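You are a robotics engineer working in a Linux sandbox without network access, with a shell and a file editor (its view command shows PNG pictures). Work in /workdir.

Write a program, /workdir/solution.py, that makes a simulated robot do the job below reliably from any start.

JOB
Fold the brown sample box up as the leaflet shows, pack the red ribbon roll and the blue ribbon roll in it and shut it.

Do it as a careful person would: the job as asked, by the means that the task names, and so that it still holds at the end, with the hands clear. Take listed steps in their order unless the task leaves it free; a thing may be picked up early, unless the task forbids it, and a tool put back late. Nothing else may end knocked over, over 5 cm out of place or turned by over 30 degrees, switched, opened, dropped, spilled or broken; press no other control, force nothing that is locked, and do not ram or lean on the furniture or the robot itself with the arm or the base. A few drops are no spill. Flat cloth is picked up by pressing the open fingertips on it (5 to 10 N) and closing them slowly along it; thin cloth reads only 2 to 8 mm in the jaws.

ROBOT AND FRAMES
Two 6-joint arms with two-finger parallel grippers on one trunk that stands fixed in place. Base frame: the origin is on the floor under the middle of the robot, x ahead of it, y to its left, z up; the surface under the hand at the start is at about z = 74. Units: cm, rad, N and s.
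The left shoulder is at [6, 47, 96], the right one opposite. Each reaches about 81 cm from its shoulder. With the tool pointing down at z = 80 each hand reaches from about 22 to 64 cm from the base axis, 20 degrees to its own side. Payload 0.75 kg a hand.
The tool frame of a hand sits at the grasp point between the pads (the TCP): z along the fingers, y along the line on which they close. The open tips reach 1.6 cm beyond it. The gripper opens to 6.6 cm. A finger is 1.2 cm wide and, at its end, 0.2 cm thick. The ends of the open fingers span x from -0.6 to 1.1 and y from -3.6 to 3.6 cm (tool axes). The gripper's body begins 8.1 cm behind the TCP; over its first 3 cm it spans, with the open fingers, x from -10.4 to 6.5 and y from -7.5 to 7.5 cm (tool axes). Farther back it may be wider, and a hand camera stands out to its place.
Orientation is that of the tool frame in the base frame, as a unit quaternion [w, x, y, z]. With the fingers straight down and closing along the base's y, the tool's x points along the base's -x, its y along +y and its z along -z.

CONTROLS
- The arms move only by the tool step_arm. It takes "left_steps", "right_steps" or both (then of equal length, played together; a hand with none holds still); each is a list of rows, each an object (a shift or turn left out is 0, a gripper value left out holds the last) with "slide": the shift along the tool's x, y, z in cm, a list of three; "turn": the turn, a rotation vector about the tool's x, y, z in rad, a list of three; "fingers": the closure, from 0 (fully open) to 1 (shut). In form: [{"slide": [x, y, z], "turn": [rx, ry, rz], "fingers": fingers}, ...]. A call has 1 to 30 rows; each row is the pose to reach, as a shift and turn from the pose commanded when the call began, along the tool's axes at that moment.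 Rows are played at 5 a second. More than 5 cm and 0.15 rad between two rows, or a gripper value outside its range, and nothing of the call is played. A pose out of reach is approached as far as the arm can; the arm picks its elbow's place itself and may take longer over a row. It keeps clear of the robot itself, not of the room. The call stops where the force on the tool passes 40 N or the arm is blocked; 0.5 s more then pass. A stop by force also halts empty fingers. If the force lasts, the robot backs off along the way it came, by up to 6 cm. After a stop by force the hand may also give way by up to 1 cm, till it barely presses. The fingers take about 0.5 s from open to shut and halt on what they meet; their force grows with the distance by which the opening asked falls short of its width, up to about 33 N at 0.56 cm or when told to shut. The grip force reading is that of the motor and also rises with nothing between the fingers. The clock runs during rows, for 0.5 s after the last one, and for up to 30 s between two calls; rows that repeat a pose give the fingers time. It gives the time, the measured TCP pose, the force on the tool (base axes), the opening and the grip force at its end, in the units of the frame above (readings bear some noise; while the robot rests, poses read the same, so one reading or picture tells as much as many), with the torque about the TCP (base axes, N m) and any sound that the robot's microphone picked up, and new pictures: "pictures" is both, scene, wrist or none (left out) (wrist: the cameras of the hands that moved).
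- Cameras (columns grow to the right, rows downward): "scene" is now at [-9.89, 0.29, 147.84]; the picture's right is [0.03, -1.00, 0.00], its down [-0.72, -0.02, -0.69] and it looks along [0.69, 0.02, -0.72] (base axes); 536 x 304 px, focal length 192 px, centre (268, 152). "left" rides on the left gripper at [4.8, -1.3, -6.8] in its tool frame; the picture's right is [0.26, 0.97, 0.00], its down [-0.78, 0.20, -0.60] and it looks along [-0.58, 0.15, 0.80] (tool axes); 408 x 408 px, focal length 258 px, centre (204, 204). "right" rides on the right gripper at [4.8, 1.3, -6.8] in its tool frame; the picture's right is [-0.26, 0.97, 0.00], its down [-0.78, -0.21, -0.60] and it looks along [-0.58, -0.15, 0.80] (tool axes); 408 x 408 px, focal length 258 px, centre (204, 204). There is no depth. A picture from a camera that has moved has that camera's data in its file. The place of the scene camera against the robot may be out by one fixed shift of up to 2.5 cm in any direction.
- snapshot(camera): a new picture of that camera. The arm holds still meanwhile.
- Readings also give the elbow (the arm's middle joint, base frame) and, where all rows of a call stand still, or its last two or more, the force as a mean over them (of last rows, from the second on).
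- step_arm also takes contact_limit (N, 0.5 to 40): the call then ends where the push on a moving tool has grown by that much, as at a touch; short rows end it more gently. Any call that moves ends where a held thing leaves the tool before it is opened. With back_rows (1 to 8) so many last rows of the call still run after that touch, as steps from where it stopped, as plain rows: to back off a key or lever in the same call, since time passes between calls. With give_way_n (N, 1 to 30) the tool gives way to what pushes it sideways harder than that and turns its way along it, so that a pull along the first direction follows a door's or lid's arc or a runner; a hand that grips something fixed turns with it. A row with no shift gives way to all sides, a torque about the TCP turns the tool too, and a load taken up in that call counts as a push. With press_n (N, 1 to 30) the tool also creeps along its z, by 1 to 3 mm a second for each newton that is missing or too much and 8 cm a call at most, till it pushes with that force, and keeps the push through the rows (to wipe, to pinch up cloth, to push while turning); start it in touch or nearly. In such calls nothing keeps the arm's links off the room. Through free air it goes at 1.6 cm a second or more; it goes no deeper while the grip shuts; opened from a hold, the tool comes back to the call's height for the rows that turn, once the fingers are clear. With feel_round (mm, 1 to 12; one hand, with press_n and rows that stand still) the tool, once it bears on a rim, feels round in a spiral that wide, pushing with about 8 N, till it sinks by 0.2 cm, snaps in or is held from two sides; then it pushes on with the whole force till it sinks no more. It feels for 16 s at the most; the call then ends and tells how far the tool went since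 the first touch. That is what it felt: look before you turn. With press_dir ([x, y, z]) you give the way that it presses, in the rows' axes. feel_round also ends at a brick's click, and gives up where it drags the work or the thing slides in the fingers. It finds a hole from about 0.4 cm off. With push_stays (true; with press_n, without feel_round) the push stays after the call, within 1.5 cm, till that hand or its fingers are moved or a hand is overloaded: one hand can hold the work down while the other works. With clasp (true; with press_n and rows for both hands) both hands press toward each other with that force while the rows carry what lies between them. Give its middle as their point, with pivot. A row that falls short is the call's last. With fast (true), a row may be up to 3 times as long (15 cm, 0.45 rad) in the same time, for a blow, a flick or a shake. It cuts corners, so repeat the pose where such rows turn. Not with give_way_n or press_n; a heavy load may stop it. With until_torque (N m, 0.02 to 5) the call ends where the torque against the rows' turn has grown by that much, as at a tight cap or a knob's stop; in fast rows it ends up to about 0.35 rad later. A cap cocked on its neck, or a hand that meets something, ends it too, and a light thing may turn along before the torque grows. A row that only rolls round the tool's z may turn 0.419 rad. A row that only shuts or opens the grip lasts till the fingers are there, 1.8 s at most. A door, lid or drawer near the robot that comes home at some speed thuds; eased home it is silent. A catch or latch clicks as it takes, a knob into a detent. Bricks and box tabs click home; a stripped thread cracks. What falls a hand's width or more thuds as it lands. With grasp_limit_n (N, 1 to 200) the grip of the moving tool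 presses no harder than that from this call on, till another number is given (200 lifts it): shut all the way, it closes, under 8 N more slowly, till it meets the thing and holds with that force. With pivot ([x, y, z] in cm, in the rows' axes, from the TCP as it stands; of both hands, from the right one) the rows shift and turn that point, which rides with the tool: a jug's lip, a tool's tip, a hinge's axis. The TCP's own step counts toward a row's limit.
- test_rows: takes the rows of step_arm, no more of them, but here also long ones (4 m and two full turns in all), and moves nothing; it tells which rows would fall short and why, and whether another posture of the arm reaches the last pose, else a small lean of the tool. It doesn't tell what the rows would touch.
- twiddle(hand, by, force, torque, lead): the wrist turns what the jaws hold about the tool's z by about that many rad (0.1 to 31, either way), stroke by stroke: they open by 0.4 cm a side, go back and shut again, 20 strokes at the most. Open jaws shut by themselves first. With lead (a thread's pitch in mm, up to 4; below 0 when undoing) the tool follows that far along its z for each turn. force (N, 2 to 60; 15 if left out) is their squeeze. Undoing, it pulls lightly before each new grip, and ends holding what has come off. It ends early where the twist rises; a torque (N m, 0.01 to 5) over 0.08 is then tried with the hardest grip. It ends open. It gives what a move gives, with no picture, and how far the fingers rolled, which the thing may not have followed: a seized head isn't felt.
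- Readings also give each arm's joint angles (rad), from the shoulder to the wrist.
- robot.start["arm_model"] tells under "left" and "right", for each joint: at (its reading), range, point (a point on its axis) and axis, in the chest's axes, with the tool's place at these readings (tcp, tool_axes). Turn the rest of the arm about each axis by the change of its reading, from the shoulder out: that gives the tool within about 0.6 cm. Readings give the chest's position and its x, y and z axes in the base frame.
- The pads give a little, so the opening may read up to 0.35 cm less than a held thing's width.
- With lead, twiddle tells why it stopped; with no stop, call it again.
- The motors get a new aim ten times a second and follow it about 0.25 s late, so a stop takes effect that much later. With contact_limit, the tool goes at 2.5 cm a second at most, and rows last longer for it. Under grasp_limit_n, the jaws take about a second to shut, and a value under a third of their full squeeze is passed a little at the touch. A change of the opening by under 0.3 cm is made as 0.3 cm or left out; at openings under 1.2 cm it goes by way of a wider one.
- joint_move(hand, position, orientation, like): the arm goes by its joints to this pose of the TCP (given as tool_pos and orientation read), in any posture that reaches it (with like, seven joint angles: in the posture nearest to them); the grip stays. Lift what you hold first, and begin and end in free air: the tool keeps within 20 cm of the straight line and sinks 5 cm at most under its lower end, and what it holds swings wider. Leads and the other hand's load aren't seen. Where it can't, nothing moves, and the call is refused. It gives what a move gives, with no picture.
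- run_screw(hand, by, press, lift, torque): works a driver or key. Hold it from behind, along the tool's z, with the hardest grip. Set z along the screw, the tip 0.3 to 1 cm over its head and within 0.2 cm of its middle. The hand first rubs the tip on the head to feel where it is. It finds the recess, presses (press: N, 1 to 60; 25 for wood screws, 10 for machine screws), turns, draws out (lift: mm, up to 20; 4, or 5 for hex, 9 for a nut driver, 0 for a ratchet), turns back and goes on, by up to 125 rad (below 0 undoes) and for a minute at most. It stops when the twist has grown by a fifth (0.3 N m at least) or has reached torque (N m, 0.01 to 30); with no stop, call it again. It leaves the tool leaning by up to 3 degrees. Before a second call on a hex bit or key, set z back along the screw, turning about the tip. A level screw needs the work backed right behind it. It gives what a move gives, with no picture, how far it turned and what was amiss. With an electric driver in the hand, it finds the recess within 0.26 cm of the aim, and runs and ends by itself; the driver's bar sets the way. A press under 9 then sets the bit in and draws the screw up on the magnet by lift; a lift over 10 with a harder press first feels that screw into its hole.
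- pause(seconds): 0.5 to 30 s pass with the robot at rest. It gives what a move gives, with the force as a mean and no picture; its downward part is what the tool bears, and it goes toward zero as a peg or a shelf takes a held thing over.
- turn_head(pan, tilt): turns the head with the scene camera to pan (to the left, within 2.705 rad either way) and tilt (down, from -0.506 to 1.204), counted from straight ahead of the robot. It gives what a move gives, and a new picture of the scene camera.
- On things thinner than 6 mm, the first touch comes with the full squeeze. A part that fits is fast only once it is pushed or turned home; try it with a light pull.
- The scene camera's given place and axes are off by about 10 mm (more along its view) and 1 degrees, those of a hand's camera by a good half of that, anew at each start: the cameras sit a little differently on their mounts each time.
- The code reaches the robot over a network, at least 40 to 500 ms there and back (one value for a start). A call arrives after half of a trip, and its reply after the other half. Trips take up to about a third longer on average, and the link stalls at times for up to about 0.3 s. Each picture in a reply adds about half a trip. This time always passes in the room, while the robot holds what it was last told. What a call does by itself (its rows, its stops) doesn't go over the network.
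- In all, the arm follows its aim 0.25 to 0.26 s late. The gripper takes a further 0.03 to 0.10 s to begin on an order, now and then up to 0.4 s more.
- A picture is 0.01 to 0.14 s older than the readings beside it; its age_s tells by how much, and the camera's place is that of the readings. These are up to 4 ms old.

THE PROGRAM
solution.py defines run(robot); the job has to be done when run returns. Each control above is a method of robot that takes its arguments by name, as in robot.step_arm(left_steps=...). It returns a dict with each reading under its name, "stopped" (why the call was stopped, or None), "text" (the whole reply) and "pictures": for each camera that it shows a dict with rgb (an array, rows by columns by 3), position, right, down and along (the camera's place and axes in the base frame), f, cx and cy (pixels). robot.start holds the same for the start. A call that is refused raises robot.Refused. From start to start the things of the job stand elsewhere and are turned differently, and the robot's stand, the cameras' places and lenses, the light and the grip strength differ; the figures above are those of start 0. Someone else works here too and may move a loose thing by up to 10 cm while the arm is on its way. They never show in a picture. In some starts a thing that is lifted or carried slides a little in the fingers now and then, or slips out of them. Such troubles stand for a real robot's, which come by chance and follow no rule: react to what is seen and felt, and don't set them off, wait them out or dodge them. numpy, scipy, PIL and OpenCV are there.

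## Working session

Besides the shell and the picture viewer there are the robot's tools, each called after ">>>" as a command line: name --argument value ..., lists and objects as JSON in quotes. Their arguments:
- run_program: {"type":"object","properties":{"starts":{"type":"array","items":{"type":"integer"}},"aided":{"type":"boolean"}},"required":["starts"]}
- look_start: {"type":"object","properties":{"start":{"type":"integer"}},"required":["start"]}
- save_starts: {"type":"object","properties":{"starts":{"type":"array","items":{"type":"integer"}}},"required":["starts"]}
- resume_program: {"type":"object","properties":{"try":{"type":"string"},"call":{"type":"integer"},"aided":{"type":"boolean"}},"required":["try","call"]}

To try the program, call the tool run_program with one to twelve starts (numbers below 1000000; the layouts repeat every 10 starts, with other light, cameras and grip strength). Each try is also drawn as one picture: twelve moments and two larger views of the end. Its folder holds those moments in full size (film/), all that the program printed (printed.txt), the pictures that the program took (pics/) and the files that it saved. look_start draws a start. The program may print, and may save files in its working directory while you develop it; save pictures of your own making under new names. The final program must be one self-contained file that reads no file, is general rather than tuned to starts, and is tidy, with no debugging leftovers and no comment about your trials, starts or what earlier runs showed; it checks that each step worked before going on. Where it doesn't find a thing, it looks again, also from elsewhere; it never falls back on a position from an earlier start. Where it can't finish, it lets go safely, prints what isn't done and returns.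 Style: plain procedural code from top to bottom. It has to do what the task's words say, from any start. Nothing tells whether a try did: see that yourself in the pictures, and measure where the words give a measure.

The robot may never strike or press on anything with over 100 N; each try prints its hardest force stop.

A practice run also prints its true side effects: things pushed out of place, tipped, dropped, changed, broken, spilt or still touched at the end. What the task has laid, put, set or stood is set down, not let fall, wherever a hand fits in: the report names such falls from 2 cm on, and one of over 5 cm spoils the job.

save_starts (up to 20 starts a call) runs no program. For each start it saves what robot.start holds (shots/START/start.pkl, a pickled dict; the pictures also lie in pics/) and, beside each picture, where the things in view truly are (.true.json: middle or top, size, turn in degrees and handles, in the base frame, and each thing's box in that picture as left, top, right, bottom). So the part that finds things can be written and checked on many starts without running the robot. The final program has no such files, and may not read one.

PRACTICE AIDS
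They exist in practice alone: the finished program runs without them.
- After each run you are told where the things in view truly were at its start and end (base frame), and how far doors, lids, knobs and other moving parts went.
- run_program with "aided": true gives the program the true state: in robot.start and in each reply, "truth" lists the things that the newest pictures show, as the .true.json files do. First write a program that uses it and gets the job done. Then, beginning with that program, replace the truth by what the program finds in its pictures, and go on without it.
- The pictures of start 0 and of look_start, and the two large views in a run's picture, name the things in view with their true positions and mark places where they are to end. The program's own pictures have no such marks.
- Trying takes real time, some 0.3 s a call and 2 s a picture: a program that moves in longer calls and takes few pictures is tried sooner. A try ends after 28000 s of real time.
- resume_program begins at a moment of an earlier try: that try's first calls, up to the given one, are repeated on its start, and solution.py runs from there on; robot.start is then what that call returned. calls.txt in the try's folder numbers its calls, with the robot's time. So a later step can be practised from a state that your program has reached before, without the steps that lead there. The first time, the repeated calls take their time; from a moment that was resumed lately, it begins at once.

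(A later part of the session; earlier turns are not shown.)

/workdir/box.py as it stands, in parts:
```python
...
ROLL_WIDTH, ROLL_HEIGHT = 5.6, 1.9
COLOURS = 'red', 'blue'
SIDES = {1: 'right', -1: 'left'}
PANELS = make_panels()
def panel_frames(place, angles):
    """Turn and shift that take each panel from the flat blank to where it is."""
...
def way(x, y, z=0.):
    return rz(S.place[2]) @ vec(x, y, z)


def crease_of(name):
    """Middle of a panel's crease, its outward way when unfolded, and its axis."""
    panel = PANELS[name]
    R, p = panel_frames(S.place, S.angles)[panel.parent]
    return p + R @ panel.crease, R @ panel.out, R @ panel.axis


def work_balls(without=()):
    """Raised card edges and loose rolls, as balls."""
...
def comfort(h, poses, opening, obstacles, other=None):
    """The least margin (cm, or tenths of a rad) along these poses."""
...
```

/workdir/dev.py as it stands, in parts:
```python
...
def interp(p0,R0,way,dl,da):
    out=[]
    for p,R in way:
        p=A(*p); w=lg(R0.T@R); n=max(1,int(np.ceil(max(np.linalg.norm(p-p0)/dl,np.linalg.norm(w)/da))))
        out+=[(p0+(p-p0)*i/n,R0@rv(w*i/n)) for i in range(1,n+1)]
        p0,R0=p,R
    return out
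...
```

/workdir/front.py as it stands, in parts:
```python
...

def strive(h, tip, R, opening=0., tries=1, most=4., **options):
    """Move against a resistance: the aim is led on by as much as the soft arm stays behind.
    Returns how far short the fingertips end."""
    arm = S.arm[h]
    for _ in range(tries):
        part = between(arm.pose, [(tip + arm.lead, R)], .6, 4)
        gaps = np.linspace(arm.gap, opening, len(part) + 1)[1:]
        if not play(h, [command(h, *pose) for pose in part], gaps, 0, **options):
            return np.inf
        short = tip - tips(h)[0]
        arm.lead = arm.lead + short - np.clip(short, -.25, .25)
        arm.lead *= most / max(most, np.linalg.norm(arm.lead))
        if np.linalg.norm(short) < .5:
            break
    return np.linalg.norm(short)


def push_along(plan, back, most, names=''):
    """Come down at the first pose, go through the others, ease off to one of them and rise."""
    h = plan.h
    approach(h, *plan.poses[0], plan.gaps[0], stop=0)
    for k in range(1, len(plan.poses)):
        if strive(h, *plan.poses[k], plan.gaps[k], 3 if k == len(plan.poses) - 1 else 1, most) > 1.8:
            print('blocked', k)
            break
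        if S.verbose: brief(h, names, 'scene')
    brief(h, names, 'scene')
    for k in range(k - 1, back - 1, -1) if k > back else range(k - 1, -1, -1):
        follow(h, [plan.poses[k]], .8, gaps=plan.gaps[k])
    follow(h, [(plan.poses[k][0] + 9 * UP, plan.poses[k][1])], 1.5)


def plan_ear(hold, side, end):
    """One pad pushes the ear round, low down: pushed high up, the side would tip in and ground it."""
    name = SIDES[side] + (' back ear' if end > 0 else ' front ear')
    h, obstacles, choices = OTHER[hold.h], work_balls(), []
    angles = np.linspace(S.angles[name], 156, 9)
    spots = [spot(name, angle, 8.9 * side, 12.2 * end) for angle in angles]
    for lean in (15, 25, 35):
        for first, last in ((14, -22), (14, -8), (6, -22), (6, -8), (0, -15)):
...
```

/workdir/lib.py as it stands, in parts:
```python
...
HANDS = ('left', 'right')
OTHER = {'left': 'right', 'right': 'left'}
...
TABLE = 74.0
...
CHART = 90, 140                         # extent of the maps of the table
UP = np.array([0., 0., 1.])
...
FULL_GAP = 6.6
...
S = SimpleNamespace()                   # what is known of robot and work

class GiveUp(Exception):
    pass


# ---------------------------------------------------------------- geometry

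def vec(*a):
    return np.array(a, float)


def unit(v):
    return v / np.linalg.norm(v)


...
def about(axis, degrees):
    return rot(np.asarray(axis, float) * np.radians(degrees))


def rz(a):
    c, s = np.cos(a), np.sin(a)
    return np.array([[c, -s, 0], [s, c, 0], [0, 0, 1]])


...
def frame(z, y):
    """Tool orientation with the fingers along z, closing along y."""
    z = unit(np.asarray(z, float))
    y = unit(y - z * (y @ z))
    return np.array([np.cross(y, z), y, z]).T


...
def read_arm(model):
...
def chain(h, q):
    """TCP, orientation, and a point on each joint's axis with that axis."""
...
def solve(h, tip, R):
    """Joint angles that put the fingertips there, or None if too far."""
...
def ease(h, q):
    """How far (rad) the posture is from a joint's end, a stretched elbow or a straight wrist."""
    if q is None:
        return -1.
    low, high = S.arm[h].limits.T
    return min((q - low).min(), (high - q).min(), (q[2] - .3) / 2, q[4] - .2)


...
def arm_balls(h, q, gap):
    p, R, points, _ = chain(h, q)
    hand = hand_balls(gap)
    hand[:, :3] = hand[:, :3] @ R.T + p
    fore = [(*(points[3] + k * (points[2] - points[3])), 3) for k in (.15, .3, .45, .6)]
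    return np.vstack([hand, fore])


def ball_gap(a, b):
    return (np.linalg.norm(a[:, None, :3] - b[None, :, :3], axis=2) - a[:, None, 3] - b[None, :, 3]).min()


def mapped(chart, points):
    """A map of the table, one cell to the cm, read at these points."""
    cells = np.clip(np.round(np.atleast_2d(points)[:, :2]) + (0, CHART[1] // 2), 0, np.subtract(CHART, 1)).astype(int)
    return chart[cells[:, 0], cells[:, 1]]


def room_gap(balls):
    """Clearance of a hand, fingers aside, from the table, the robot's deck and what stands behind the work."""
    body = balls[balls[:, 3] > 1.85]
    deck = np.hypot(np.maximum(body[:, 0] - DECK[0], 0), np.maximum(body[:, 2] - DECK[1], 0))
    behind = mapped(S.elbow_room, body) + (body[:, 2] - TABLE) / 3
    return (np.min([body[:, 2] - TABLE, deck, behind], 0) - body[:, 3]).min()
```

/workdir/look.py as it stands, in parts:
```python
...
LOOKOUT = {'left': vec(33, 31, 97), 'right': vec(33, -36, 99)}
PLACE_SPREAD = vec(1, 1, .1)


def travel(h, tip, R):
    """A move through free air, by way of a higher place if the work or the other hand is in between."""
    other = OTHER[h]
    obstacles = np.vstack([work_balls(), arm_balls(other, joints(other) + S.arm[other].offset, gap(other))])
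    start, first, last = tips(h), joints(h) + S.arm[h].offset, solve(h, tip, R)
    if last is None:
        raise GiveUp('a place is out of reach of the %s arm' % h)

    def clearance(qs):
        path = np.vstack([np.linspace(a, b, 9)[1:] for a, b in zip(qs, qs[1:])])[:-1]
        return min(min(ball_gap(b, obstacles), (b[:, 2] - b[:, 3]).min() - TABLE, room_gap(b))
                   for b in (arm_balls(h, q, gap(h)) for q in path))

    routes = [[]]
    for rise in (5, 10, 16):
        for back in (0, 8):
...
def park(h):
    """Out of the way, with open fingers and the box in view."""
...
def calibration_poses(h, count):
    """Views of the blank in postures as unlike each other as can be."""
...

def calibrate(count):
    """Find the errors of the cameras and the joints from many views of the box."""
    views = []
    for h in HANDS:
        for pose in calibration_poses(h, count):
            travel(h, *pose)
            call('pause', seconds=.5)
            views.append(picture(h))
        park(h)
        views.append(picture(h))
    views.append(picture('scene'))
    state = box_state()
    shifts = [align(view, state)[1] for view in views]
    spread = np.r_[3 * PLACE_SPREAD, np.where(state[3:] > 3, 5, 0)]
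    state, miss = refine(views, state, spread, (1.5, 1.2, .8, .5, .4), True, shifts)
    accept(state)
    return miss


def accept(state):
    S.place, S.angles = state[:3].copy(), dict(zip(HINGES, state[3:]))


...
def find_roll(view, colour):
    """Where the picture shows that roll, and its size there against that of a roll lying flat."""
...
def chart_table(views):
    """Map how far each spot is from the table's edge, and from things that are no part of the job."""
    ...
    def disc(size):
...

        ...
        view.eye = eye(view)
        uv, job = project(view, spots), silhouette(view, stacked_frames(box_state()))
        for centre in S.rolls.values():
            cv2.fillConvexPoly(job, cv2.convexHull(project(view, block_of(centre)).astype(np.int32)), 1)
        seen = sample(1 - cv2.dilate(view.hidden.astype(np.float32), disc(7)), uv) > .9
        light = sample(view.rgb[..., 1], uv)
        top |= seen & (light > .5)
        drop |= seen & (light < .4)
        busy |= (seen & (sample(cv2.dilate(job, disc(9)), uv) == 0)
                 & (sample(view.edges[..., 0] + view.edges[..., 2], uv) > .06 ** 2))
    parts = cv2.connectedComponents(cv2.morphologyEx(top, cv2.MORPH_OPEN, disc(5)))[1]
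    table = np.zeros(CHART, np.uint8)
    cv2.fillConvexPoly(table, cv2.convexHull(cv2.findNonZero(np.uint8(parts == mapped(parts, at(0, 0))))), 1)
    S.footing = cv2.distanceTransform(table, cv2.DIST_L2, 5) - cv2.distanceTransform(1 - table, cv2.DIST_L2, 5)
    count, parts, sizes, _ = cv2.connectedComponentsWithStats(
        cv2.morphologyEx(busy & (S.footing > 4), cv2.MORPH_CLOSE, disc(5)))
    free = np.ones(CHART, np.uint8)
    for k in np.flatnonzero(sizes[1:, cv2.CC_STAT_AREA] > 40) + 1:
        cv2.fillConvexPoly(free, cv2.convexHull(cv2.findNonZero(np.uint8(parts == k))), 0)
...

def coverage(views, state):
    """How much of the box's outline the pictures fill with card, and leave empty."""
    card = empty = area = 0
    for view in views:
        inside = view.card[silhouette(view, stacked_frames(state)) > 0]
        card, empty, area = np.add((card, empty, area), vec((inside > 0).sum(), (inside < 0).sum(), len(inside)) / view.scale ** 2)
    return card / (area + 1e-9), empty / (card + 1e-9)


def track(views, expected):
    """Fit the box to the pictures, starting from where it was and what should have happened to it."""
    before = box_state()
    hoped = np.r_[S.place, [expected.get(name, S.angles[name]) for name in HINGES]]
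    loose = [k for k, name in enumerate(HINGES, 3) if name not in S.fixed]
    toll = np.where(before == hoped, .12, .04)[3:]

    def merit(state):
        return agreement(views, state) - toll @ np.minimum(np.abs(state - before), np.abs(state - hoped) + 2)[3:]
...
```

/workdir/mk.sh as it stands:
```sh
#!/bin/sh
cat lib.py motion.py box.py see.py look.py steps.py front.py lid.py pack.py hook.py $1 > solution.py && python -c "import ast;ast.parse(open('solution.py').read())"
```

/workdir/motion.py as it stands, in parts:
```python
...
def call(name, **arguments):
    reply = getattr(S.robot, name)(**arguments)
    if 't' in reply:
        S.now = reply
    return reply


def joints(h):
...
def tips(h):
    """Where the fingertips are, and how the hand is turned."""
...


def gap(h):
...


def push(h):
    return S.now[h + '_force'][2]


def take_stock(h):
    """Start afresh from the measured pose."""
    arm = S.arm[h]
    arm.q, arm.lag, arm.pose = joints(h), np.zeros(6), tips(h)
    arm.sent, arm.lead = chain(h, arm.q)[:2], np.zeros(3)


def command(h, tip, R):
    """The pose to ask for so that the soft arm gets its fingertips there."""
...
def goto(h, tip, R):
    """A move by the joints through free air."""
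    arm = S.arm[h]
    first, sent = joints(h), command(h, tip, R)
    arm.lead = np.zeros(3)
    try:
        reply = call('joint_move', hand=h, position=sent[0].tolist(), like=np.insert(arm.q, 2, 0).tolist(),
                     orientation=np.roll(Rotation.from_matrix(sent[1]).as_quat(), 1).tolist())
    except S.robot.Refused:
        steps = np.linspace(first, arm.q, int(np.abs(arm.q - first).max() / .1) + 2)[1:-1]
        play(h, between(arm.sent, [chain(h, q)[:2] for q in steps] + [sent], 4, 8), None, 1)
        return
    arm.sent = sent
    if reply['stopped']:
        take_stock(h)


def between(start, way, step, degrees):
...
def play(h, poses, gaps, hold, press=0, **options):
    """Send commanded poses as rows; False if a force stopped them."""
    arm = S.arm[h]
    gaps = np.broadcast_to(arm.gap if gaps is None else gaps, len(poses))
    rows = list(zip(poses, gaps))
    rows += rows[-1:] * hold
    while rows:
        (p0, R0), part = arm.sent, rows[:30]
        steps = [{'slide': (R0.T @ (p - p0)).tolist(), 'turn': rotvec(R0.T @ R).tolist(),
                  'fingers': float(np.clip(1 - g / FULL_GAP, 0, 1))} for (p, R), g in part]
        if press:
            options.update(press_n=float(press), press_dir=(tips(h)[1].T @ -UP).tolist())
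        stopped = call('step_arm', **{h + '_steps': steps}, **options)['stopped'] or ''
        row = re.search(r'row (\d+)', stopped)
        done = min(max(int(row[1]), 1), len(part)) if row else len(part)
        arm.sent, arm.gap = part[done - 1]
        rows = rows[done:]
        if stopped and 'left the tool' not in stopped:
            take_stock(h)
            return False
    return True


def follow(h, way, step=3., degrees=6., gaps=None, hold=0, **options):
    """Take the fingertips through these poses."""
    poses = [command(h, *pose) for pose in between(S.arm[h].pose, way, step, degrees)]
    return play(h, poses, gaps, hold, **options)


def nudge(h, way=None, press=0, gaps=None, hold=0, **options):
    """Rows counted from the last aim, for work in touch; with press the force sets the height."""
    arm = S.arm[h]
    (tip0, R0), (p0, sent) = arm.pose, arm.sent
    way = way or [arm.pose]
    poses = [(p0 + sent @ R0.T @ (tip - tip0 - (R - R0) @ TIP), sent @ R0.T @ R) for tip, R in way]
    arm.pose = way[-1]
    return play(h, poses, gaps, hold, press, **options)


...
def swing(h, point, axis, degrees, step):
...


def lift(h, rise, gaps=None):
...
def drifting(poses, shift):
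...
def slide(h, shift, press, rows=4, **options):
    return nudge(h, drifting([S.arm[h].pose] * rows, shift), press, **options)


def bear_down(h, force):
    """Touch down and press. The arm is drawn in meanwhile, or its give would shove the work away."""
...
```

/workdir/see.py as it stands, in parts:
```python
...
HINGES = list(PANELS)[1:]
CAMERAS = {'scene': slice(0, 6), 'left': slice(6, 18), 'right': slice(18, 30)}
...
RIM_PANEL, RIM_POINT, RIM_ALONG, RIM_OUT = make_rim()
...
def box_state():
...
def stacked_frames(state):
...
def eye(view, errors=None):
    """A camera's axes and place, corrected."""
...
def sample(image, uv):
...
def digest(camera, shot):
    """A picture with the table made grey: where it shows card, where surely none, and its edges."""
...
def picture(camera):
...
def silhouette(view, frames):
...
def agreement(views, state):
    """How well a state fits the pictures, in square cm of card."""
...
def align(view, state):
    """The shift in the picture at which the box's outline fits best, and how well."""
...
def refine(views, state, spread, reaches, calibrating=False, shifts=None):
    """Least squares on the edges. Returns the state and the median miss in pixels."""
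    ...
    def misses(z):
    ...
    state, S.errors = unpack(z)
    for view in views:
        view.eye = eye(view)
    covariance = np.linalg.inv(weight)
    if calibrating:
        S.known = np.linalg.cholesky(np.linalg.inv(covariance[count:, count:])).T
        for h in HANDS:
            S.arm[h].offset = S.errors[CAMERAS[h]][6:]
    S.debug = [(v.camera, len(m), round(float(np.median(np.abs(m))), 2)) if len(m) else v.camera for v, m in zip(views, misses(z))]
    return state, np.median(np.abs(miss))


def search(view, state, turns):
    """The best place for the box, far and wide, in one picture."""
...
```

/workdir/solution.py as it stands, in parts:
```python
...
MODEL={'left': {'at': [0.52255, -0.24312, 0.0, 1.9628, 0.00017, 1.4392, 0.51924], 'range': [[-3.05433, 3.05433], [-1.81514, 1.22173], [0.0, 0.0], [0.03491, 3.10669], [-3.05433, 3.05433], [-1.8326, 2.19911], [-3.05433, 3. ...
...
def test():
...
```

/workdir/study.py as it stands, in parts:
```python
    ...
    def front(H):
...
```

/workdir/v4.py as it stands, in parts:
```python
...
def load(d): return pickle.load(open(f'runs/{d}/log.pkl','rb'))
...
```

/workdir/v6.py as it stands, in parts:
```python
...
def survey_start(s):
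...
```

```bash
cd /workdir && mkdir -p old && cp *.py old/ && python - <<'E'
import re
def sub(f,a,b,n=1):
    s=open(f).read(); assert s.count(a)>=1,(f,a); open(f,'w').write(s.replace(a,b) if n==0 else s.replace(a,b,n))
sub('lib.py','''class GiveUp(Exception):
    pass
''','''class GiveUp(Exception):
    """The job can't be finished."""


class Upset(Exception):
    """A piece of work has to be broken off: a thing was moved, a place is out of reach, or a force stopped the hand."""
''')
sub('motion.py','''        S.now = reply
    return reply
''','''        S.now = reply
    S.clicks += str(reply.get('heard')).count('click')
    return reply
''')
sub('motion.py','''        raise GiveUp('a place is out of reach of the %s arm' % h)
''','''        raise Upset
''')
sub('motion.py','''    if reply['stopped']:
        take_stock(h)
''','''    if reply['stopped']:
        take_stock(h)
        raise Upset
''')
sub('motion.py','''    """Send commanded poses as rows; False if a force stopped them."""''','''    """Send commanded poses as rows."""''')
sub('motion.py','''            take_stock(h)
            return False
    return True
''','''            take_stock(h)
            raise Upset
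''')
sub('motion.py','    return play(h, poses, gaps, hold, **options)','    play(h, poses, gaps, hold, **options)')
sub('motion.py','    return play(h, poses, gaps, hold, press, **options)','    play(h, poses, gaps, hold, press, **options)')
sub('motion.py','    return nudge(h, drifting','    nudge(h, drifting')
sub('motion.py','''def push(h):
    return S.now[h + '_force'][2]


''','')
open('motion.py','a').write('''

def strive(h, tip, R, opening=0., tries=1, most=4., **options):
    """Move against a resistance: the aim is led on by as much as the soft arm stays behind.
    Returns how far short the fingertips end."""
    arm = S.arm[h]
    for _ in range(tries):
        part = between(arm.pose, [(tip + arm.lead, R)], .6, 4)
        gaps = np.linspace(arm.gap, opening, len(part) + 1)[1:]
        play(h, [command(h, *pose) for pose in part], gaps, 0, **options)
        short = tip - tips(h)[0]
        arm.lead = arm.lead + short - np.clip(short, -.25, .25)
        arm.lead *= most / max(most, np.linalg.norm(arm.lead))
        if np.linalg.norm(short) < .5:
            break
    return np.linalg.norm(short)


def withdraw():
    """Let go and draw both hands back from the work."""
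    S.busy, S.hold = set(), None
    for h in HANDS:
        for _ in range(2):
            take_stock(h)
            tip, R = tips(h)
            if tip[2] > TABLE + 21:
                break
            try:
                if h == S.laden:
                    nudge(h, press=4, hold=29)
                    S.laden, tip = None, tips(h)[0]
                    take_stock(h)
                nudge(h, gaps=min(gap(h) + 1.5, FULL_GAP), hold=2)
                back = tip - 4 * R[:, 2] + UP
                follow(h, [(back, R), (back + 6 * UP, R)], 1.2)
                break
            except Upset:
                pass
''')
sub('see.py','''    S.debug = [(v.camera, len(m), round(float(np.median(np.abs(m))), 2)) if len(m) else v.camera for v, m in zip(views, misses(z))]
''','')
sub('look.py','''        raise GiveUp('a place is out of reach of the %s arm' % h)
''','''        raise Upset
''')
s=open('look.py').read()
a=s.index('def calibrate(count)'); b=s.index('def accept(')
s=s[:a]+s[b:]
a=s.index('def coverage('); b=s.index('def track(')
s=s[:a]+'''def fits(views, state):
    """Whether the pictures show card, and hardly any table, within the box's outline."""
    card = empty = 0
    for view in views:
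        inside = view.card[silhouette(view, stacked_frames(state)) > 0]
        card, empty = card + (inside > 0).sum() / view.scale ** 2, empty + (inside < 0).sum() / view.scale ** 2
    return card > 90 * len(views) and empty < .13 * card


def box_moved():
    view, state = picture('scene'), box_state()
    best, shift = align(view, state)
    here = (view.card * silhouette(view, stacked_frames(state))).sum()
    return np.linalg.norm(shift) > .9 * view.scale and best - here > 20 * view.scale ** 2


'''+s[b:]+'''

def gather():
    """Pictures from the head, and from each hand that is free to withdraw."""
    free = [h for h in HANDS if h not in S.busy]
    for h in sorted(free, key=lambda h: -np.linalg.norm(tips(h)[0] - LOOKOUT[h])):
        park(h)
    call('pause', seconds=.5)
    return [picture(camera) for camera in ('scene', *free)]


def note_rolls(views):
    for colour in COLOURS:
        found = [f for f in (find_roll(view, colour) for view in views) if f]
        S.rolls.pop(colour, None)
        if found:
            S.rolls[colour] = min(found, key=lambda f: abs(f[1] - 1))[0]


def glances():
    """Pictures from the head turned this way and that; it ends turned as before."""
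    for pan, tilt in ((.6, TILT), (-.6, TILT), (0, TILT - .3), (0, TILT + .25)):
        view = digest('scene', call('turn_head', pan=pan, tilt=tilt)['pictures']['scene'])
        call('turn_head', pan=0, tilt=TILT)
        yield view


def look():
    """Bring up to date where the box and the rolls are, and how far each crease is folded."""
    expected, S.expected, elsewhere = S.expected, {}, glances()
    for attempt in range(5):
        try:
            views = gather()
        except Upset:
            withdraw()
            continue
        state = track(views, expected)
        if fits(views, state):
            accept(state)
            note_rolls(views)
            return
        withdraw()
        S.place = search(next(elsewhere) if attempt else views[0], box_state(), range(0, 360, 10))[:3]
    raise GiveUp('the box is not to be seen')


def seek_roll(colour):
    elsewhere = glances()
    while colour not in S.rolls:
        view = next(elsewhere, None)
        if view is None:
            raise GiveUp('the %s roll is not to be seen' % colour)
        found = find_roll(view, colour)
        if found:
            S.rolls[colour] = found[0]


def calibrate():
    """Find the errors of the cameras and the joints from many views of the flat blank. False if it moved meanwhile."""
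    views, known = [], (S.errors, S.known)
    for h in HANDS:
        for pose in calibration_poses(h, 7):
            travel(h, *pose)
            call('pause', seconds=.5)
            views.append(picture(h))
        park(h)
        if box_moved():
            return False
    views += gather()
    state = box_state()
    shifts = [align(view, state)[1] for view in views]
    state, miss = refine(views, state, np.r_[3 * PLACE_SPREAD, 0 * state[3:]], (1.5, 1.2, .8, .5, .4), True, shifts)
    if miss > .6:
        S.errors, S.known = known
        return False
    accept(state)
    return True


def survey():
    """Find the blank, the rolls, the table's edges and the leaflet, and calibrate."""
    first = digest('scene', call('turn_head', pan=0, tilt=TILT)['pictures']['scene'])
    accept(search(first, box_state(), range(0, 360, 10)))
    elsewhere = glances()
    for _ in range(4):
        views = gather()
        state = max((search(view, box_state(), range(0, 360, 10)) for view in views[:1]), key=lambda s: agreement(views[:1], s))
        state = refine(views[:1], state, np.r_[2 * PLACE_SPREAD, 0 * state[3:]], (2, 1, .5))[0]
        if not fits(views[:1], state):
            accept(search(next(elsewhere), state, range(0, 360, 10)))
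            continue
        accept(state)
        note_rolls(views[:1])
        chart_table([first, views[0]])
        if calibrate():
            views = gather()
            note_rolls(views)
            chart_table(views[:1])
            return
    raise GiveUp('the flat box is not to be seen')
'''
s=s.replace('''state = max((search(view, box_state(), range(0, 360, 10)) for view in views[:1]), key=lambda s: agreement(views[:1], s))''','''state = search(views[0], box_state(), range(0, 360, 10))''')
s=s.replace('''PLACE_SPREAD = vec(1, 1, .1)
''','''TILT = .88                              # of the head
PLACE_SPREAD = vec(1, 1, .1)
''')
open('look.py','w').write(s)
E
grep -n "offset" *.py | grep -v old | grep -E "^(see|look|motion|lib|box)\.py"; python - <<'E'
import cv2
print(cv2.imread('/workdir/v/b.png').shape)
E
```

```text
lib.py:80:        limits=np.delete(model['range'], 2, 0), offset=np.zeros(6), gap=FULL_GAP)
look.py:14:    obstacles = np.vstack([work_balls(), arm_balls(other, joints(other) + S.arm[other].offset, gap(other))])
look.py:15:    start, first, last = tips(h), joints(h) + S.arm[h].offset, solve(h, tip, R)
motion.py:19:    p, R = chain(h, joints(h) + S.arm[h].offset)[:2]
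motion.py:40:    q = q - arm.offset
see.py:5:# another: turn and shift of the scene camera, then turn, shift and joint offsets for each hand.
see.py:72:        q = joints(h) + S.arm[h].offset
see.py:208:    offsets = np.where(np.where(outer, crossing, peak), steps[5:-5] + .5 * part, np.inf)
see.py:209:    offset = offsets[np.arange(len(offsets)), np.abs(offsets).argmin(1)]
see.py:210:    found = np.isfinite(offset)
see.py:211:    edges.uv = edges.uv + shift + edges.normal * np.where(found, offset, 0)[:, None]
see.py:264:            S.arm[h].offset = S.errors[CAMERAS[h]][6:]
(720, 1400, 3)
```

View /workdir/v/b.png

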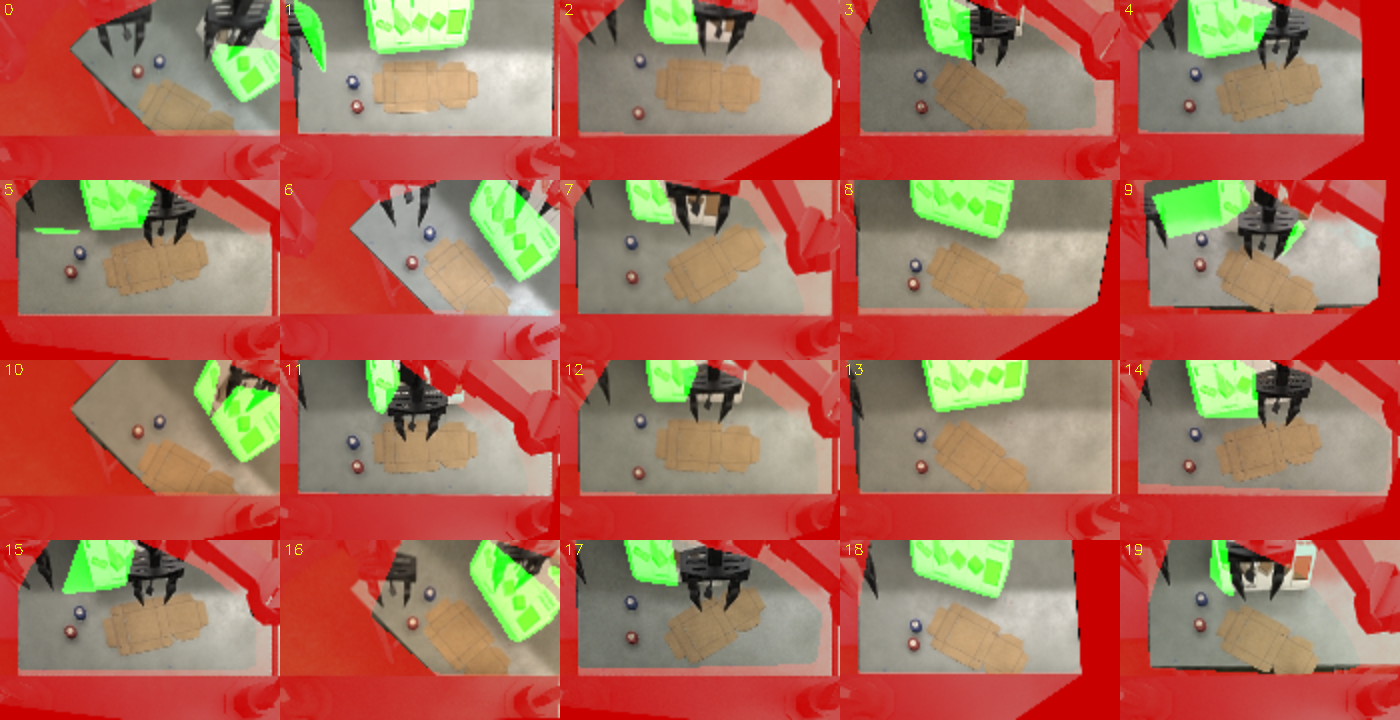

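```bash
cd /workdir && python - <<'E'
def sub(f,a,b,n=1):
    s=open(f).read(); assert s.count(a)>=1,(f,a); open(f,'w').write(s.replace(a,b) if n==0 else s.replace(a,b,n))
sub('look.py','''        busy |= (seen & (sample(cv2.dilate(job, disc(9)), uv) == 0)
                 & (sample(view.edges[..., 0] + view.edges[..., 2], uv) > .06 ** 2))
''','''        marked = sample(view.edges[..., 0] + view.edges[..., 2], uv) > .06 ** 2
        busy[seen] = (marked & (sample(cv2.dilate(job, disc(9)), uv) == 0))[seen]
''')
sub('look.py','''            chart_table(views[:1])
''','''            chart_table([first, views[0]])
''')
sub('look.py','''        S.errors, S.known = known
        return False
''','''        S.errors, S.known = known
        return False
    for h in HANDS:
        S.arm[h].offset = S.errors[CAMERAS[h]][6:]
        take_stock(h)
''')
sub('see.py','''        for h in HANDS:
            S.arm[h].offset = S.errors[CAMERAS[h]][6:]
''','')
E
cat > steps.py <<'E'


# ---------------------------------------------------------------- placing the work within reach

EASY = .8           # a plan with this margin needs no better place


def arrive(h, tip, R):
    """Go to where a piece of work begins, and make sure that the box is still there."""
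    if OTHER[h] not in S.busy:
        park(OTHER[h])
    travel(h, tip, R)
    if not S.busy and box_moved():
        raise Upset


def approach(h, tip, R, opening, stop=1.):
    """From above down to just over that pose."""
    arrive(h, tip + 9 * UP, R)
    follow(h, [(tip + stop * UP, R)], 1.5, gaps=opening)


def leanings(h, point, leans, turns=(0, 90, 180, 270), side=0):
    """Orientations that point down, and by these angles away from the shoulder."""
    away = about(UP, side) @ unit((point - S.arm[h].shoulder) * (1, 1, 0))
    for lean in leans:
        for turn in turns:
            yield lean, about(np.cross(away, UP), lean) @ frame(-UP, about(UP, turn) @ away)


def best_of(choices):
    return max(choices, key=lambda c: c.score, default=SimpleNamespace(score=-9, ease=-9))


def feasible(plan):
    if plan.score < 0:
        raise Upset
    return plan


def haul(h, shift, press):
    """Drag the pinned card along."""
    goal = tips(h)[0] + shift
    for _ in range(4):
        left = (goal - tips(h)[0]) * (1, 1, 0)
        far = np.linalg.norm(left)
        if far < .8:
            break
        slide(h, left * (1 + .5 / far), press, int(far / .9) + 2, hold=1)


def drag(shift):
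    obstacles, choices = work_balls(), []
    for h in HANDS:
        for y in (0, -3, 3):
            point = at(0, y, CARD)
            for lean, R in leanings(h, point, (0, 15, 30)):
                score = min(comfort(h, [(point, R)], 0, obstacles), 1.5,
                            comfort(h, [(point + shift, R)], 0, obstacles + (*shift, 0)))
                choices.append(SimpleNamespace(score=score - lean / 60 - abs(y) / 60, h=h, pose=(point, R)))
    plan = feasible(best_of(choices))
    approach(plan.h, *plan.pose, 0)
    bear_down(plan.h, 8)
    before = tips(plan.h)[0]
    haul(plan.h, shift, 8)
    S.place[:2] += (tips(plan.h)[0] - before)[:2]
    lift(plan.h, 9)


def footprint(place):
    """Points all round the box, if it stood there."""
    R, p = stacked_frames(np.r_[place, box_state()[3:]])
    return np.einsum('nij,nj->ni', R[RIM_PANEL], RIM_POINT) + p[RIM_PANEL]


def places_between(start, goal, count=5):
    turn = (goal[2] - start[2] + np.pi) % (2 * np.pi) - np.pi
    return np.linspace(start, (goal[0], goal[1], start[2] + turn), count)


def room_at(place, rolls):
    """The box's least margin there to the table's edge, the leaflet and these rolls."""
    rim = footprint(place)
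    margins = [mapped(S.footing, rim[RIM_PANEL == 0]).min() - 1, mapped(S.elbow_room, rim).min() - 2.5]
    return min(margins + [np.linalg.norm(rim[:, :2] - roll, axis=1).min() - 4.5 for roll in rolls])


def has_room(start, goal, rolls):
    least = min(room_at(start, rolls), 0)
    return all(room_at(place, rolls) >= least for place in places_between(start, goal)[1:])


def arrange(planner, *arguments):
    """A plan for the next piece of work; the box is dragged first if it lies awkwardly."""
    plan = planner(*arguments)
    if plan.score >= EASY:
        return plan
    place, best, shift = S.place.copy(), plan.score + .25, None
    grid = [vec(x, y, 0) for x in np.arange(-12, 13, 3) for y in np.arange(-12, 13, 3)]
    for step in sorted(grid, key=np.linalg.norm)[1:]:
        far = np.linalg.norm(step)
        if shift is not None and best > EASY - far / 20:
            break
        if has_room(place, place + step, S.rolls.values()):
            S.place = place + step
            score = planner(*arguments).score - far / 40
            if score > best:
                best, shift = score, step
    S.place = place
    if shift is not None:
        drag(shift)
        look()
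        plan = planner(*arguments)
    return feasible(plan)


def work_place():
    """Where both arms work best, with the lid to the robot's right, as far as the table allows."""
    places = [vec(x, y, np.radians(turn)) for x in (38, 40, 42, 44) for y in range(-16, 5, 2) for turn in (180, 170, 160)]
    return min(places, key=lambda p: abs(p[0] - 40) / 4 + abs(p[1]) / 6 + 5 * (np.pi - p[2]) + 3 * max(1 - room_at(p, []), 0))


def plan_carry(goal):
    """Take a standing side between the fingers and slide the box along by it."""
    obstacles, choices = work_balls(), []
    places = places_between(S.place, goal, 4)
    for side in (side for side in SIDES if S.angles[SIDES[side] + ' side'] > 60):
        for h in HANDS:
            for y in (-3, 3):
                for lean in (-30, -15, 0, 15, 30):
                    for flip in (1, -1):
                        tip, R = vec(7.9 * side, y, 2.3), about((1, 0, 0), lean) @ frame(-UP, vec(flip, 0, 0))
                        poses = [(vec(p[0], p[1], TABLE) + rz(p[2]) @ tip, rz(p[2]) @ R) for p in places]
                        score = min(comfort(h, poses[:1], 4, obstacles), comfort(h, poses, 4, obstacles[-1:]), 1.5)
                        choices.append(SimpleNamespace(score=score - (lean / 60) ** 2, h=h, poses=poses, goal=goal))
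    return best_of(choices)


def carry(goal):
    for part in places_between(S.place, goal, 4)[:0:-1]:
        plan = plan_carry(part)
        if plan.score > .4:
            break
    h = feasible(plan).h
    approach(h, *plan.poses[0], 4, stop=0)
    nudge(h, gaps=0, hold=4, grasp_limit_n=20)
    follow(h, plan.poses[1:], .8, 3, hold=1)
    nudge(h, gaps=3, hold=2)
    S.place = plan.goal.copy()
    follow(h, [(plan.poses[-1][0] + 9 * UP, plan.poses[-1][1])], 1.5)


# ---------------------------------------------------------------- raising a panel with one hand
# One fingertip pins the card inside the crease, the other takes the panel's edge, and the hand
# rolls about the first. Card springs back by a good third, so it takes several strokes.

PIN = 23            # N
ROLL = 36           # degrees


def astride(pin, R, out, axis, roll, opening):
    """The hand's pose with one fingertip on the pin point."""
    turn = about(axis, roll)
    return pin + turn @ out * opening / 2, turn @ R


def plan_stroke(name):
    crease, out, axis = crease_of(name)
    width, angle = PANELS[name].width, S.angles[name]
    if name == 'inner wall':
        crease, out, axis = crease_of('wall top')
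        width, angle = width + .6, angle + S.angles['wall top']
    flat = angle < 7
    reach = width * np.cos(np.radians(angle)) + CARD / 2 * np.sin(np.radians(angle))
    room = .55 if flat else .7
    inside = min(FULL_GAP - room - reach, 1.5 if flat else width + .7)
    span = min(FULL_GAP, inside + max(reach, .5) + room)
    footing = mapped(S.footing, crease + (span - inside) * out)[0] / 2
    obstacles, choices = work_balls([name]), []
    for h in HANDS:
        for lean in range(-30, 31, 10):
            for along in (0,) if name == 'inner wall' else (-2, 0, 2):
                for flip in (1, -1):
                    R = about(out, lean) @ frame(-UP, flip * out)
                    pin = crease + along * axis - inside * out + CARD / 2 * UP
                    poses = (astride(pin - drift * out, R, out, axis, roll, g) for roll, g, drift in
                             ((-5, span, -.5), (0, span, 1.5), (ROLL / 2, span - 1, 2), (ROLL + 2, 3, 3), (ROLL, 3, 0)))
                    score = min(comfort(h, poses, 4, obstacles), footing, 1.5) - (lean / 40) ** 2 - abs(along) / 20
                    choices.append(SimpleNamespace(score=score, h=h, R=R, pin=pin))
    plan = best_of(choices)
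    vars(plan).update(out=out, axis=axis, width=width, flat=flat, inside=inside, span=span)
    return plan


def stroke(name, furthest=0):
    """One stroke. A panel that already stands is bent on as far as that angle."""
    plan = arrange(plan_stroke, name)
    h, R, out, axis, span, inside, flat = plan.h, plan.R, plan.out, plan.axis, plan.span, plan.inside, plan.flat
    arm = S.arm[h]

    def finger(side, pose=None):
        tip, turned = pose or arm.pose
        return tip + side * turned @ R.T @ out * gap(h) / 2

    def rolled(pose):
        return np.degrees(np.arcsin((pose[1] @ R.T @ out)[2] / np.cross(axis, out)[2]))

    def moment():
        return S.now[h + '_moment'] @ axis

    def trace(path, press, hold=0):
        """Keep the pinning fingertip still through these rolls and openings."""
        point, lead = finger(-1), rolled(arm.pose) - rolled(tips(h))
        poses = [astride(point, R, out, axis, roll + lead, g) for roll, g in path]
        nudge(h, poses, press, [g for _, g in path], hold)

    approach(h, *astride(plan.pin, R, out, axis, -5 if flat else 1, span), span)
    S.expected = {name: np.interp(S.angles[name], (0, 18, 30, 60, 75), (20, 32, 76, 77, 96))}
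    bear_down(h, PIN)
    if flat:
        first = moment()
        for _ in range(10):
            nudge(h, swing(h, finger(1), axis, .6, 1), PIN, hold=1)
            if moment() < first - .04 * PIN:
                break
    landed = finger(-1, tips(h))
    slide(h, -(.4 if flat else 1.4) * out, PIN, gaps=.62 * inside, hold=3, grasp_limit_n=13)
    start = finger(-1, tips(h))
    for _ in range(7):
        slide(h, -.8 * out, PIN, 3, hold=1)
        if (start - finger(-1, tips(h))) @ out > .3:
            break
    for _ in range(5):
        step = min(13, ROLL - rolled(tips(h)))
        if step < 2 or flat and gap(h) < plan.width - 1.5:
            break
        nudge(h, drifting(swing(h, finger(-1), axis, step, 1.5 if flat else 2.5), -.045 * step * out), PIN)
    back = []
    if furthest and inside > plan.width - .9:
        radius = inside * np.sin(np.radians(ROLL))
        for angle in np.radians(np.linspace(90 + ROLL, furthest, 9)[1:]):
            across = inside + radius * np.cos(angle) + CARD / 2 * np.sin(angle)
            rise = radius * np.sin(angle) - CARD / 2 * np.cos(angle) - CARD / 2
            back.insert(0, (np.degrees(np.arctan2(rise, across)), np.hypot(rise, across)))
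        trace(back[::-1], PIN + 4, 10)
        back = back[1::2]
    else:
        nudge(h, press=PIN, hold=10)
    slide(h, 1.5 * out, 7, hold=1)
    trace(back + list(np.linspace(back[-1] if back else (rolled(tips(h)), gap(h)), (3, span), 17)[1:]), 7)
    haul(h, out * ((landed - finger(-1, tips(h))) @ out), 7)
    lift(h, 9)
E
cat > front.py <<'E'


# ---------------------------------------------------------------- work with one hand holding the floor down

FRONT = 'front wall', 'wall top', 'inner wall'
ENDS = {1: 'back', -1: 'front'}


def finger_points(sides):
    """The edges of the fingers on these sides (+1, -1) of the tool's y, from the middle of the pad's end."""
    return np.array([(x, y * (.21 + .43 * d), -d) for d in np.arange(0, 6.1, .5)
                     for x in (-.49 - .36 * d, .49 + .22 * d) for y in (0, *sides)])


def girth(R, normal, along, extent, sides=(1, -1)):
    """How far the fingers stand out from their tip towards a panel that reaches so far along them."""
    points = finger_points(sides) @ R.T
    return (points[points @ along <= extent] @ normal).max()


def spot(name, angles, x, y, z=CARD / 2):
    """A point of a panel, given on the flat blank, and the panel's axes, with these creases changed."""
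    R, p = panel_frames(S.place, {**S.angles, **dict(angles)})[name]
    return p + R @ vec(x, y, z), R


def plan_hold(h, end):
    """Shut fingers on the floor, leaning away from the end of the box that is worked on."""
    obstacles, choices = work_balls(), []
    for point in (at(x, -4.5 * end, CARD) for x in (-.5, .5)):
        for side in (-40, 0, 40):
            for lean, R in leanings(h, point, (20, 32, 44), side=side):
                score = min(comfort(h, [(point, R)], 0, obstacles), 1.5)
                if score > 0:
                    balls = arm_balls(h, solve(h, point, R), 0)
                    into = ((balls[:, :3] - at(0, 0)) @ way(0, end) + balls[:, 3]).max()
                    choices.append(SimpleNamespace(score=score - max(into + 3, 0) / 12 - lean / 400, ease=score,
                                                   h=h, pose=(point, R), balls=balls))
    return best_of(choices)


def plan_end(end):
    """The hold that leaves the other hand most room for all that is to be done at that end."""
    choices = []
    for h in HANDS:
        hold = plan_hold(h, end)
        hold.score, jobs = hold.ease, [(plan_ear, side, end) for side in SIDES if S.angles[ear_name(side, end)] < 60]
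        jobs += [(plan_side, side, end, OVERBENT if end > 0 else UPRIGHT) for side in SIDES]
        for planner, *arguments in jobs + [(plan_break,), (plan_front,)] * (end < 0):
            if hold.score > -1:
                hold.score = min(hold.score, planner(hold, *arguments).score)
        choices.append(hold)
    return best_of(choices)


def held(planner, *arguments):
    """Have one hand hold the floor down as this planner has it, unless it does so already."""
    if S.hold is None or S.hold.kind != (planner, arguments):
        let_up()
        hold = arrange(planner, *arguments)
        approach(hold.h, *hold.pose, 0)
        bear_down(hold.h, PIN)
        nudge(hold.h, press=PIN, hold=2, push_stays=True)
        hold.kind, S.hold, S.busy = (planner, arguments), hold, {hold.h}
        look()
        if S.hold is None:
            raise Upset
    return S.hold


def let_up():
    if S.hold:
        h, S.hold = S.hold.h, None
        home = unit((S.arm[h].shoulder - tips(h)[0]) * (1, 1, 0))
        slide(h, -.05 * (PIN - 6) * home, 6, 3, hold=1)
        lift(h, 9)
        S.busy = set()


def push_along(plan, back):
    """Come down at the first pose, go through the others, ease off to one of them and rise."""
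    h = feasible(plan).h
    approach(h, *plan.poses[0], plan.gaps[0], stop=0)
    for k in range(1, len(plan.poses)):
        if strive(h, *plan.poses[k], plan.gaps[k], 3 if k == len(plan.poses) - 1 else 1, 2) > 1.8:
            break
    for k in range(k - 1, back - 1 if k > back else -1, -1):
        follow(h, [plan.poses[k]], .8, gaps=plan.gaps[k])
    follow(h, [(plan.poses[k][0] + 9 * UP, plan.poses[k][1])], 1.5)


# ---------------------------------------------------------------- sides and ears

OVERBENT, UPRIGHT = 149, 97             # how far a side is pushed in: at first, and after its ears have loosened it


def ear_name(side, end):
    return '%s %s ear' % (SIDES[side], ENDS[end])


def plan_side(hold, side, end, furthest):
    name = SIDES[side] + ' side'
    h, obstacles, choices = OTHER[hold.h], work_balls(), []
    first = min(S.angles[name], furthest - 10)
    spots = [spot(name, {name: angle}, 11.2 * side, 3.5 * end)
             for angle in np.linspace(first, furthest, int((furthest - first) / 14) + 2)]
    for lean in (10, 25, 40):
        for tilt in (-30, -15, 0, 15, 30):
            for flip in (1, -1):
                R, poses = about(way(-end, 0), lean) @ about(way(0, 1), tilt) @ frame(-UP, way(0, flip)), []
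                for k, (point, panel) in enumerate(spots):
                    off = girth(R, panel[:, 2], side * panel[:, 0], 1.4) + CARD / 2 + 1.4 * (k == 0)
                    poses.append((point - off * panel[:, 2], R))
                score = min(comfort(h, poses[::2], 0, obstacles, hold.balls), 1.5) - (tilt / 80) ** 2 - lean / 200
                choices.append(SimpleNamespace(score=score, h=h, poses=poses, gaps=[0] * len(poses)))
    return best_of(choices)


def push_side(side, end, furthest):
    plan = plan_side(held(plan_end, end), side, end, furthest)
    S.expected = {SIDES[side] + ' side': 84}
    push_along(plan, 0)


def plan_ear(hold, side, end):
    """One pad pushes the ear round, low down: pushed high up, the side would tip in and ground it."""
    name = ear_name(side, end)
    h, obstacles, choices = OTHER[hold.h], work_balls(), []
    angles = np.linspace(S.angles[name], 156, 9)
    spots = [spot(name, {name: angle}, 8.9 * side, 12.2 * end) for angle in angles]
    for lean in (15, 25, 35):
        for first, last in ((14, -22), (14, -8), (6, -22), (6, -8), (0, -15)):
            for flip in (1, -1):
                poses, gaps, high = [], [], 0
                for k, (point, panel) in enumerate(spots):
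                    tilt = np.interp(angles[k], (30, 130), (first, last))
                    R = about(way(-end, 0), lean) @ about(way(0, side), tilt) @ frame(-UP, way(side * flip, 0))
                    normal, along = panel[:, 2], side * panel[:, 0]
                    off = girth(R, normal, along, 3.5, [flip])
                    high = max(high, (off - girth(R, normal, along, .8, [flip])) * (1 if angles[k] < 60 else .4))
                    opening = np.interp(angles[k], (75, 115), (3, 0))
                    finger = point - normal * (off + CARD / 2 + 1.2 * (k == 0))
                    finger[2] = max(finger[2], TABLE + 1.1)
                    poses.append((finger - flip * R[:, 1] * opening / 2, R))
                    gaps.append(opening)
                score = min(comfort(h, poses[::2], 2, obstacles, hold.balls), 1.5) - high - lean / 400
                choices.append(SimpleNamespace(score=score, h=h, poses=poses, gaps=gaps, back=np.abs(angles - 72).argmin()))
    return best_of(choices)


def fold_ear(side, end):
    plan = plan_ear(held(plan_end, end), side, end)
    S.expected = {ear_name(side, end): 82}
    push_along(plan, plan.back)


# ---------------------------------------------------------------- the front wall

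# Front wall, wall top and inner wall as they go over, with the hand's lean and opening.
ROLL_OVER = [(80, 0, 52, -45, 6), (90, 5, 60, -42, 6.5), (90, 15, 80, -36, 6.5), (90, 35, 90, -28, 5.6),
             (90, 55, 95, -18, 4), (90, 70, 98, -8, 2.2), (90, 85, 95, 0, 1.2)]


def plan_break(hold):
    """Take the inner wall by its faces and lift the front wall by it."""
    h, obstacles, choices = OTHER[hold.h], work_balls(FRONT), []
    first = S.angles['front wall']
    states = [(first, 0, max(40 - first, S.angles['inner wall'])), (max(first, 20), 0, 36), (max(first, 42), 0, 22),
              (65, 0, 10), (86, 0, -4), (48, 0, 38)]
    spots = [spot('inner wall', zip(FRONT, state), 0, -16.3) for state in states]
    for tilt in range(-20, 31, 10):
        for flip in (1, -1):
            poses = [(point, about(way(0, 1), tilt) @ frame(R[:, 1], flip * R[:, 2])) for point, R in spots]
            score = min(comfort(h, poses, 3, obstacles, hold.balls), 1.5) - (tilt / 60) ** 2
            choices.append(SimpleNamespace(score=score, h=h, poses=poses))
    return best_of(choices)


def raise_front():
    plan = feasible(plan_break(held(plan_end, -1)))
    h, (tip, R) = plan.h, plan.poses[0]
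    arrive(h, tip - 8 * R[:, 2] + 2 * UP, R)
    S.expected = {'front wall': 42, 'inner wall': 24}
    follow(h, [(tip - 4 * R[:, 2], R), (tip, R)], 1.2, gaps=4.5)
    nudge(h, gaps=0, hold=4, grasp_limit_n=200)
    for pose in plan.poses[1:-1]:
        strive(h, *pose, 0, 2, 2.5)
    tip, R = plan.poses[-1]
    follow(h, [(tip, R)], 1)
    nudge(h, gaps=4, hold=2)
    follow(h, [(tip - 4 * R[:, 2], R), (tip - 8 * R[:, 2] + 2 * UP, R)], 1.5)


def plan_seat(h, other):
    """Shut fingers laid across the top of the front wall from inside the box."""
    obstacles, choices = work_balls(FRONT), []
    for x in (-4, -2.5, 2.5, 4):
        for swing_by in (-30, -15, 0, 15, 30):
            for lean in (62, 67):
                for turn in (0, 180):
                    R = about(UP, swing_by) @ about(way(-1, 0), lean) @ frame(-UP, about(UP, turn) @ way(0, 1))
                    under = finger_points((1, -1)) @ R.T
                    under = under[np.abs(under @ way(0, 1) - 1.5) < .5]
                    tip = at(x, -7.6, 5.6) - 1.5 * way(0, 1) - under[:, 2].min() * UP
                    score = min(comfort(h, [(tip, R), (tip + 4 * UP, R)], 0, obstacles, other), 1.5)
                    choices.append(SimpleNamespace(score=score - abs(swing_by) / 100 - abs(lean - 67) / 30, h=h, pose=(tip, R)))
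    return best_of(choices)


def plan_front(hold):
    """One finger pushes the inner wall up, over and down; the other comes down outside the front wall."""
    h, now = OTHER[hold.h], vec(*(S.angles[name] for name in FRONT), -45, 0)
    path = [np.r_[np.maximum(state[:3], np.minimum(now[:3], (0, 55, 70))), state[3:]] for state in ROLL_OVER]
    path = [now, now, (now + path[0]) / 2] + path
    points = [spot('inner wall', zip(FRONT, state), 0, -16.4 if k < 3 else -16.9, -2.5 if k == 0 else -.2)[0]
              for k, state in enumerate(path)]
    obstacles, choices = work_balls(FRONT), []
    inward, axis = way(0, 1), way(-1, 0)
    for flip in (1, -1):
        rolls, seats = [], []
        for tilt in range(-20, 31, 10):
            R = about(inward, tilt) @ frame(-UP, flip * inward)
            poses = [astride(point, R, -inward, axis, *state[3:]) for point, state in zip(points, path)]
            score = min(comfort(h, poses, 2, obstacles, hold.balls), 1.5) - (tilt / 90) ** 2
            rolls.append(SimpleNamespace(score=score, h=h, poses=poses, gaps=[state[4] for state in path]))
        for x, tilt in ((3, 28), (3, 18), (-3, -12), (-3, -22)):
            pose = at(x, -7.75, 2.3), about(inward, tilt) @ frame(-UP, flip * inward)
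            score = comfort(h, [pose], 1.5, obstacles)
            if score > 0:
                seat = plan_seat(hold.h, arm_balls(h, solve(h, *pose), 1.5))
                seat.score, seat.clasp = min(score, seat.score), pose
                seats.append(seat)
        plan = best_of(rolls)
        plan.seat = best_of(seats)
        plan.score = min(plan.score, plan.seat.score)
        choices.append(plan)
    return best_of(choices)


def press_ridge(h, tip, R):
    strive(h, tip + .9 * UP, R, 0, 2, 1.5)
    for force in (5, 12, 19, 26, 26):
        slide(h, (tip - tips(h)[0]) * (1.3, 1.3, 0) + .25 * way(0, 1) * (force > 5), force, 3, hold=2 + 3 * (force == 5))


def ease_off(h):
    slide(h, -.5 * way(0, 1), 5, 3, hold=2)
    lift(h, 1.2)


def roll_over():
    """Roll the inner wall over. Its top is creased with the jaws loose, then the tabs are pressed into their slots."""
    plan = feasible(plan_front(held(plan_end, -1)))
    jaws, h, (tip, R), clasp = plan.h, plan.seat.h, plan.seat.pose, plan.seat.clasp
    approach(jaws, *plan.poses[0], 0, stop=0)
    S.expected, S.clicks = dict(zip(FRONT, (90, 88, 92))), 0
    for pose, opening in zip(plan.poses[1:], plan.gaps[1:]):
        strive(jaws, *pose, opening, 2, 2, grasp_limit_n=200)
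    follow(jaws, [clasp], 1, 4, 1.7)
    strive(jaws, *clasp, 1.7, 3, 2)
    let_up()
    goto(h, tip + 6 * UP, R)
    press_ridge(h, tip, R)
    for _ in range(3):
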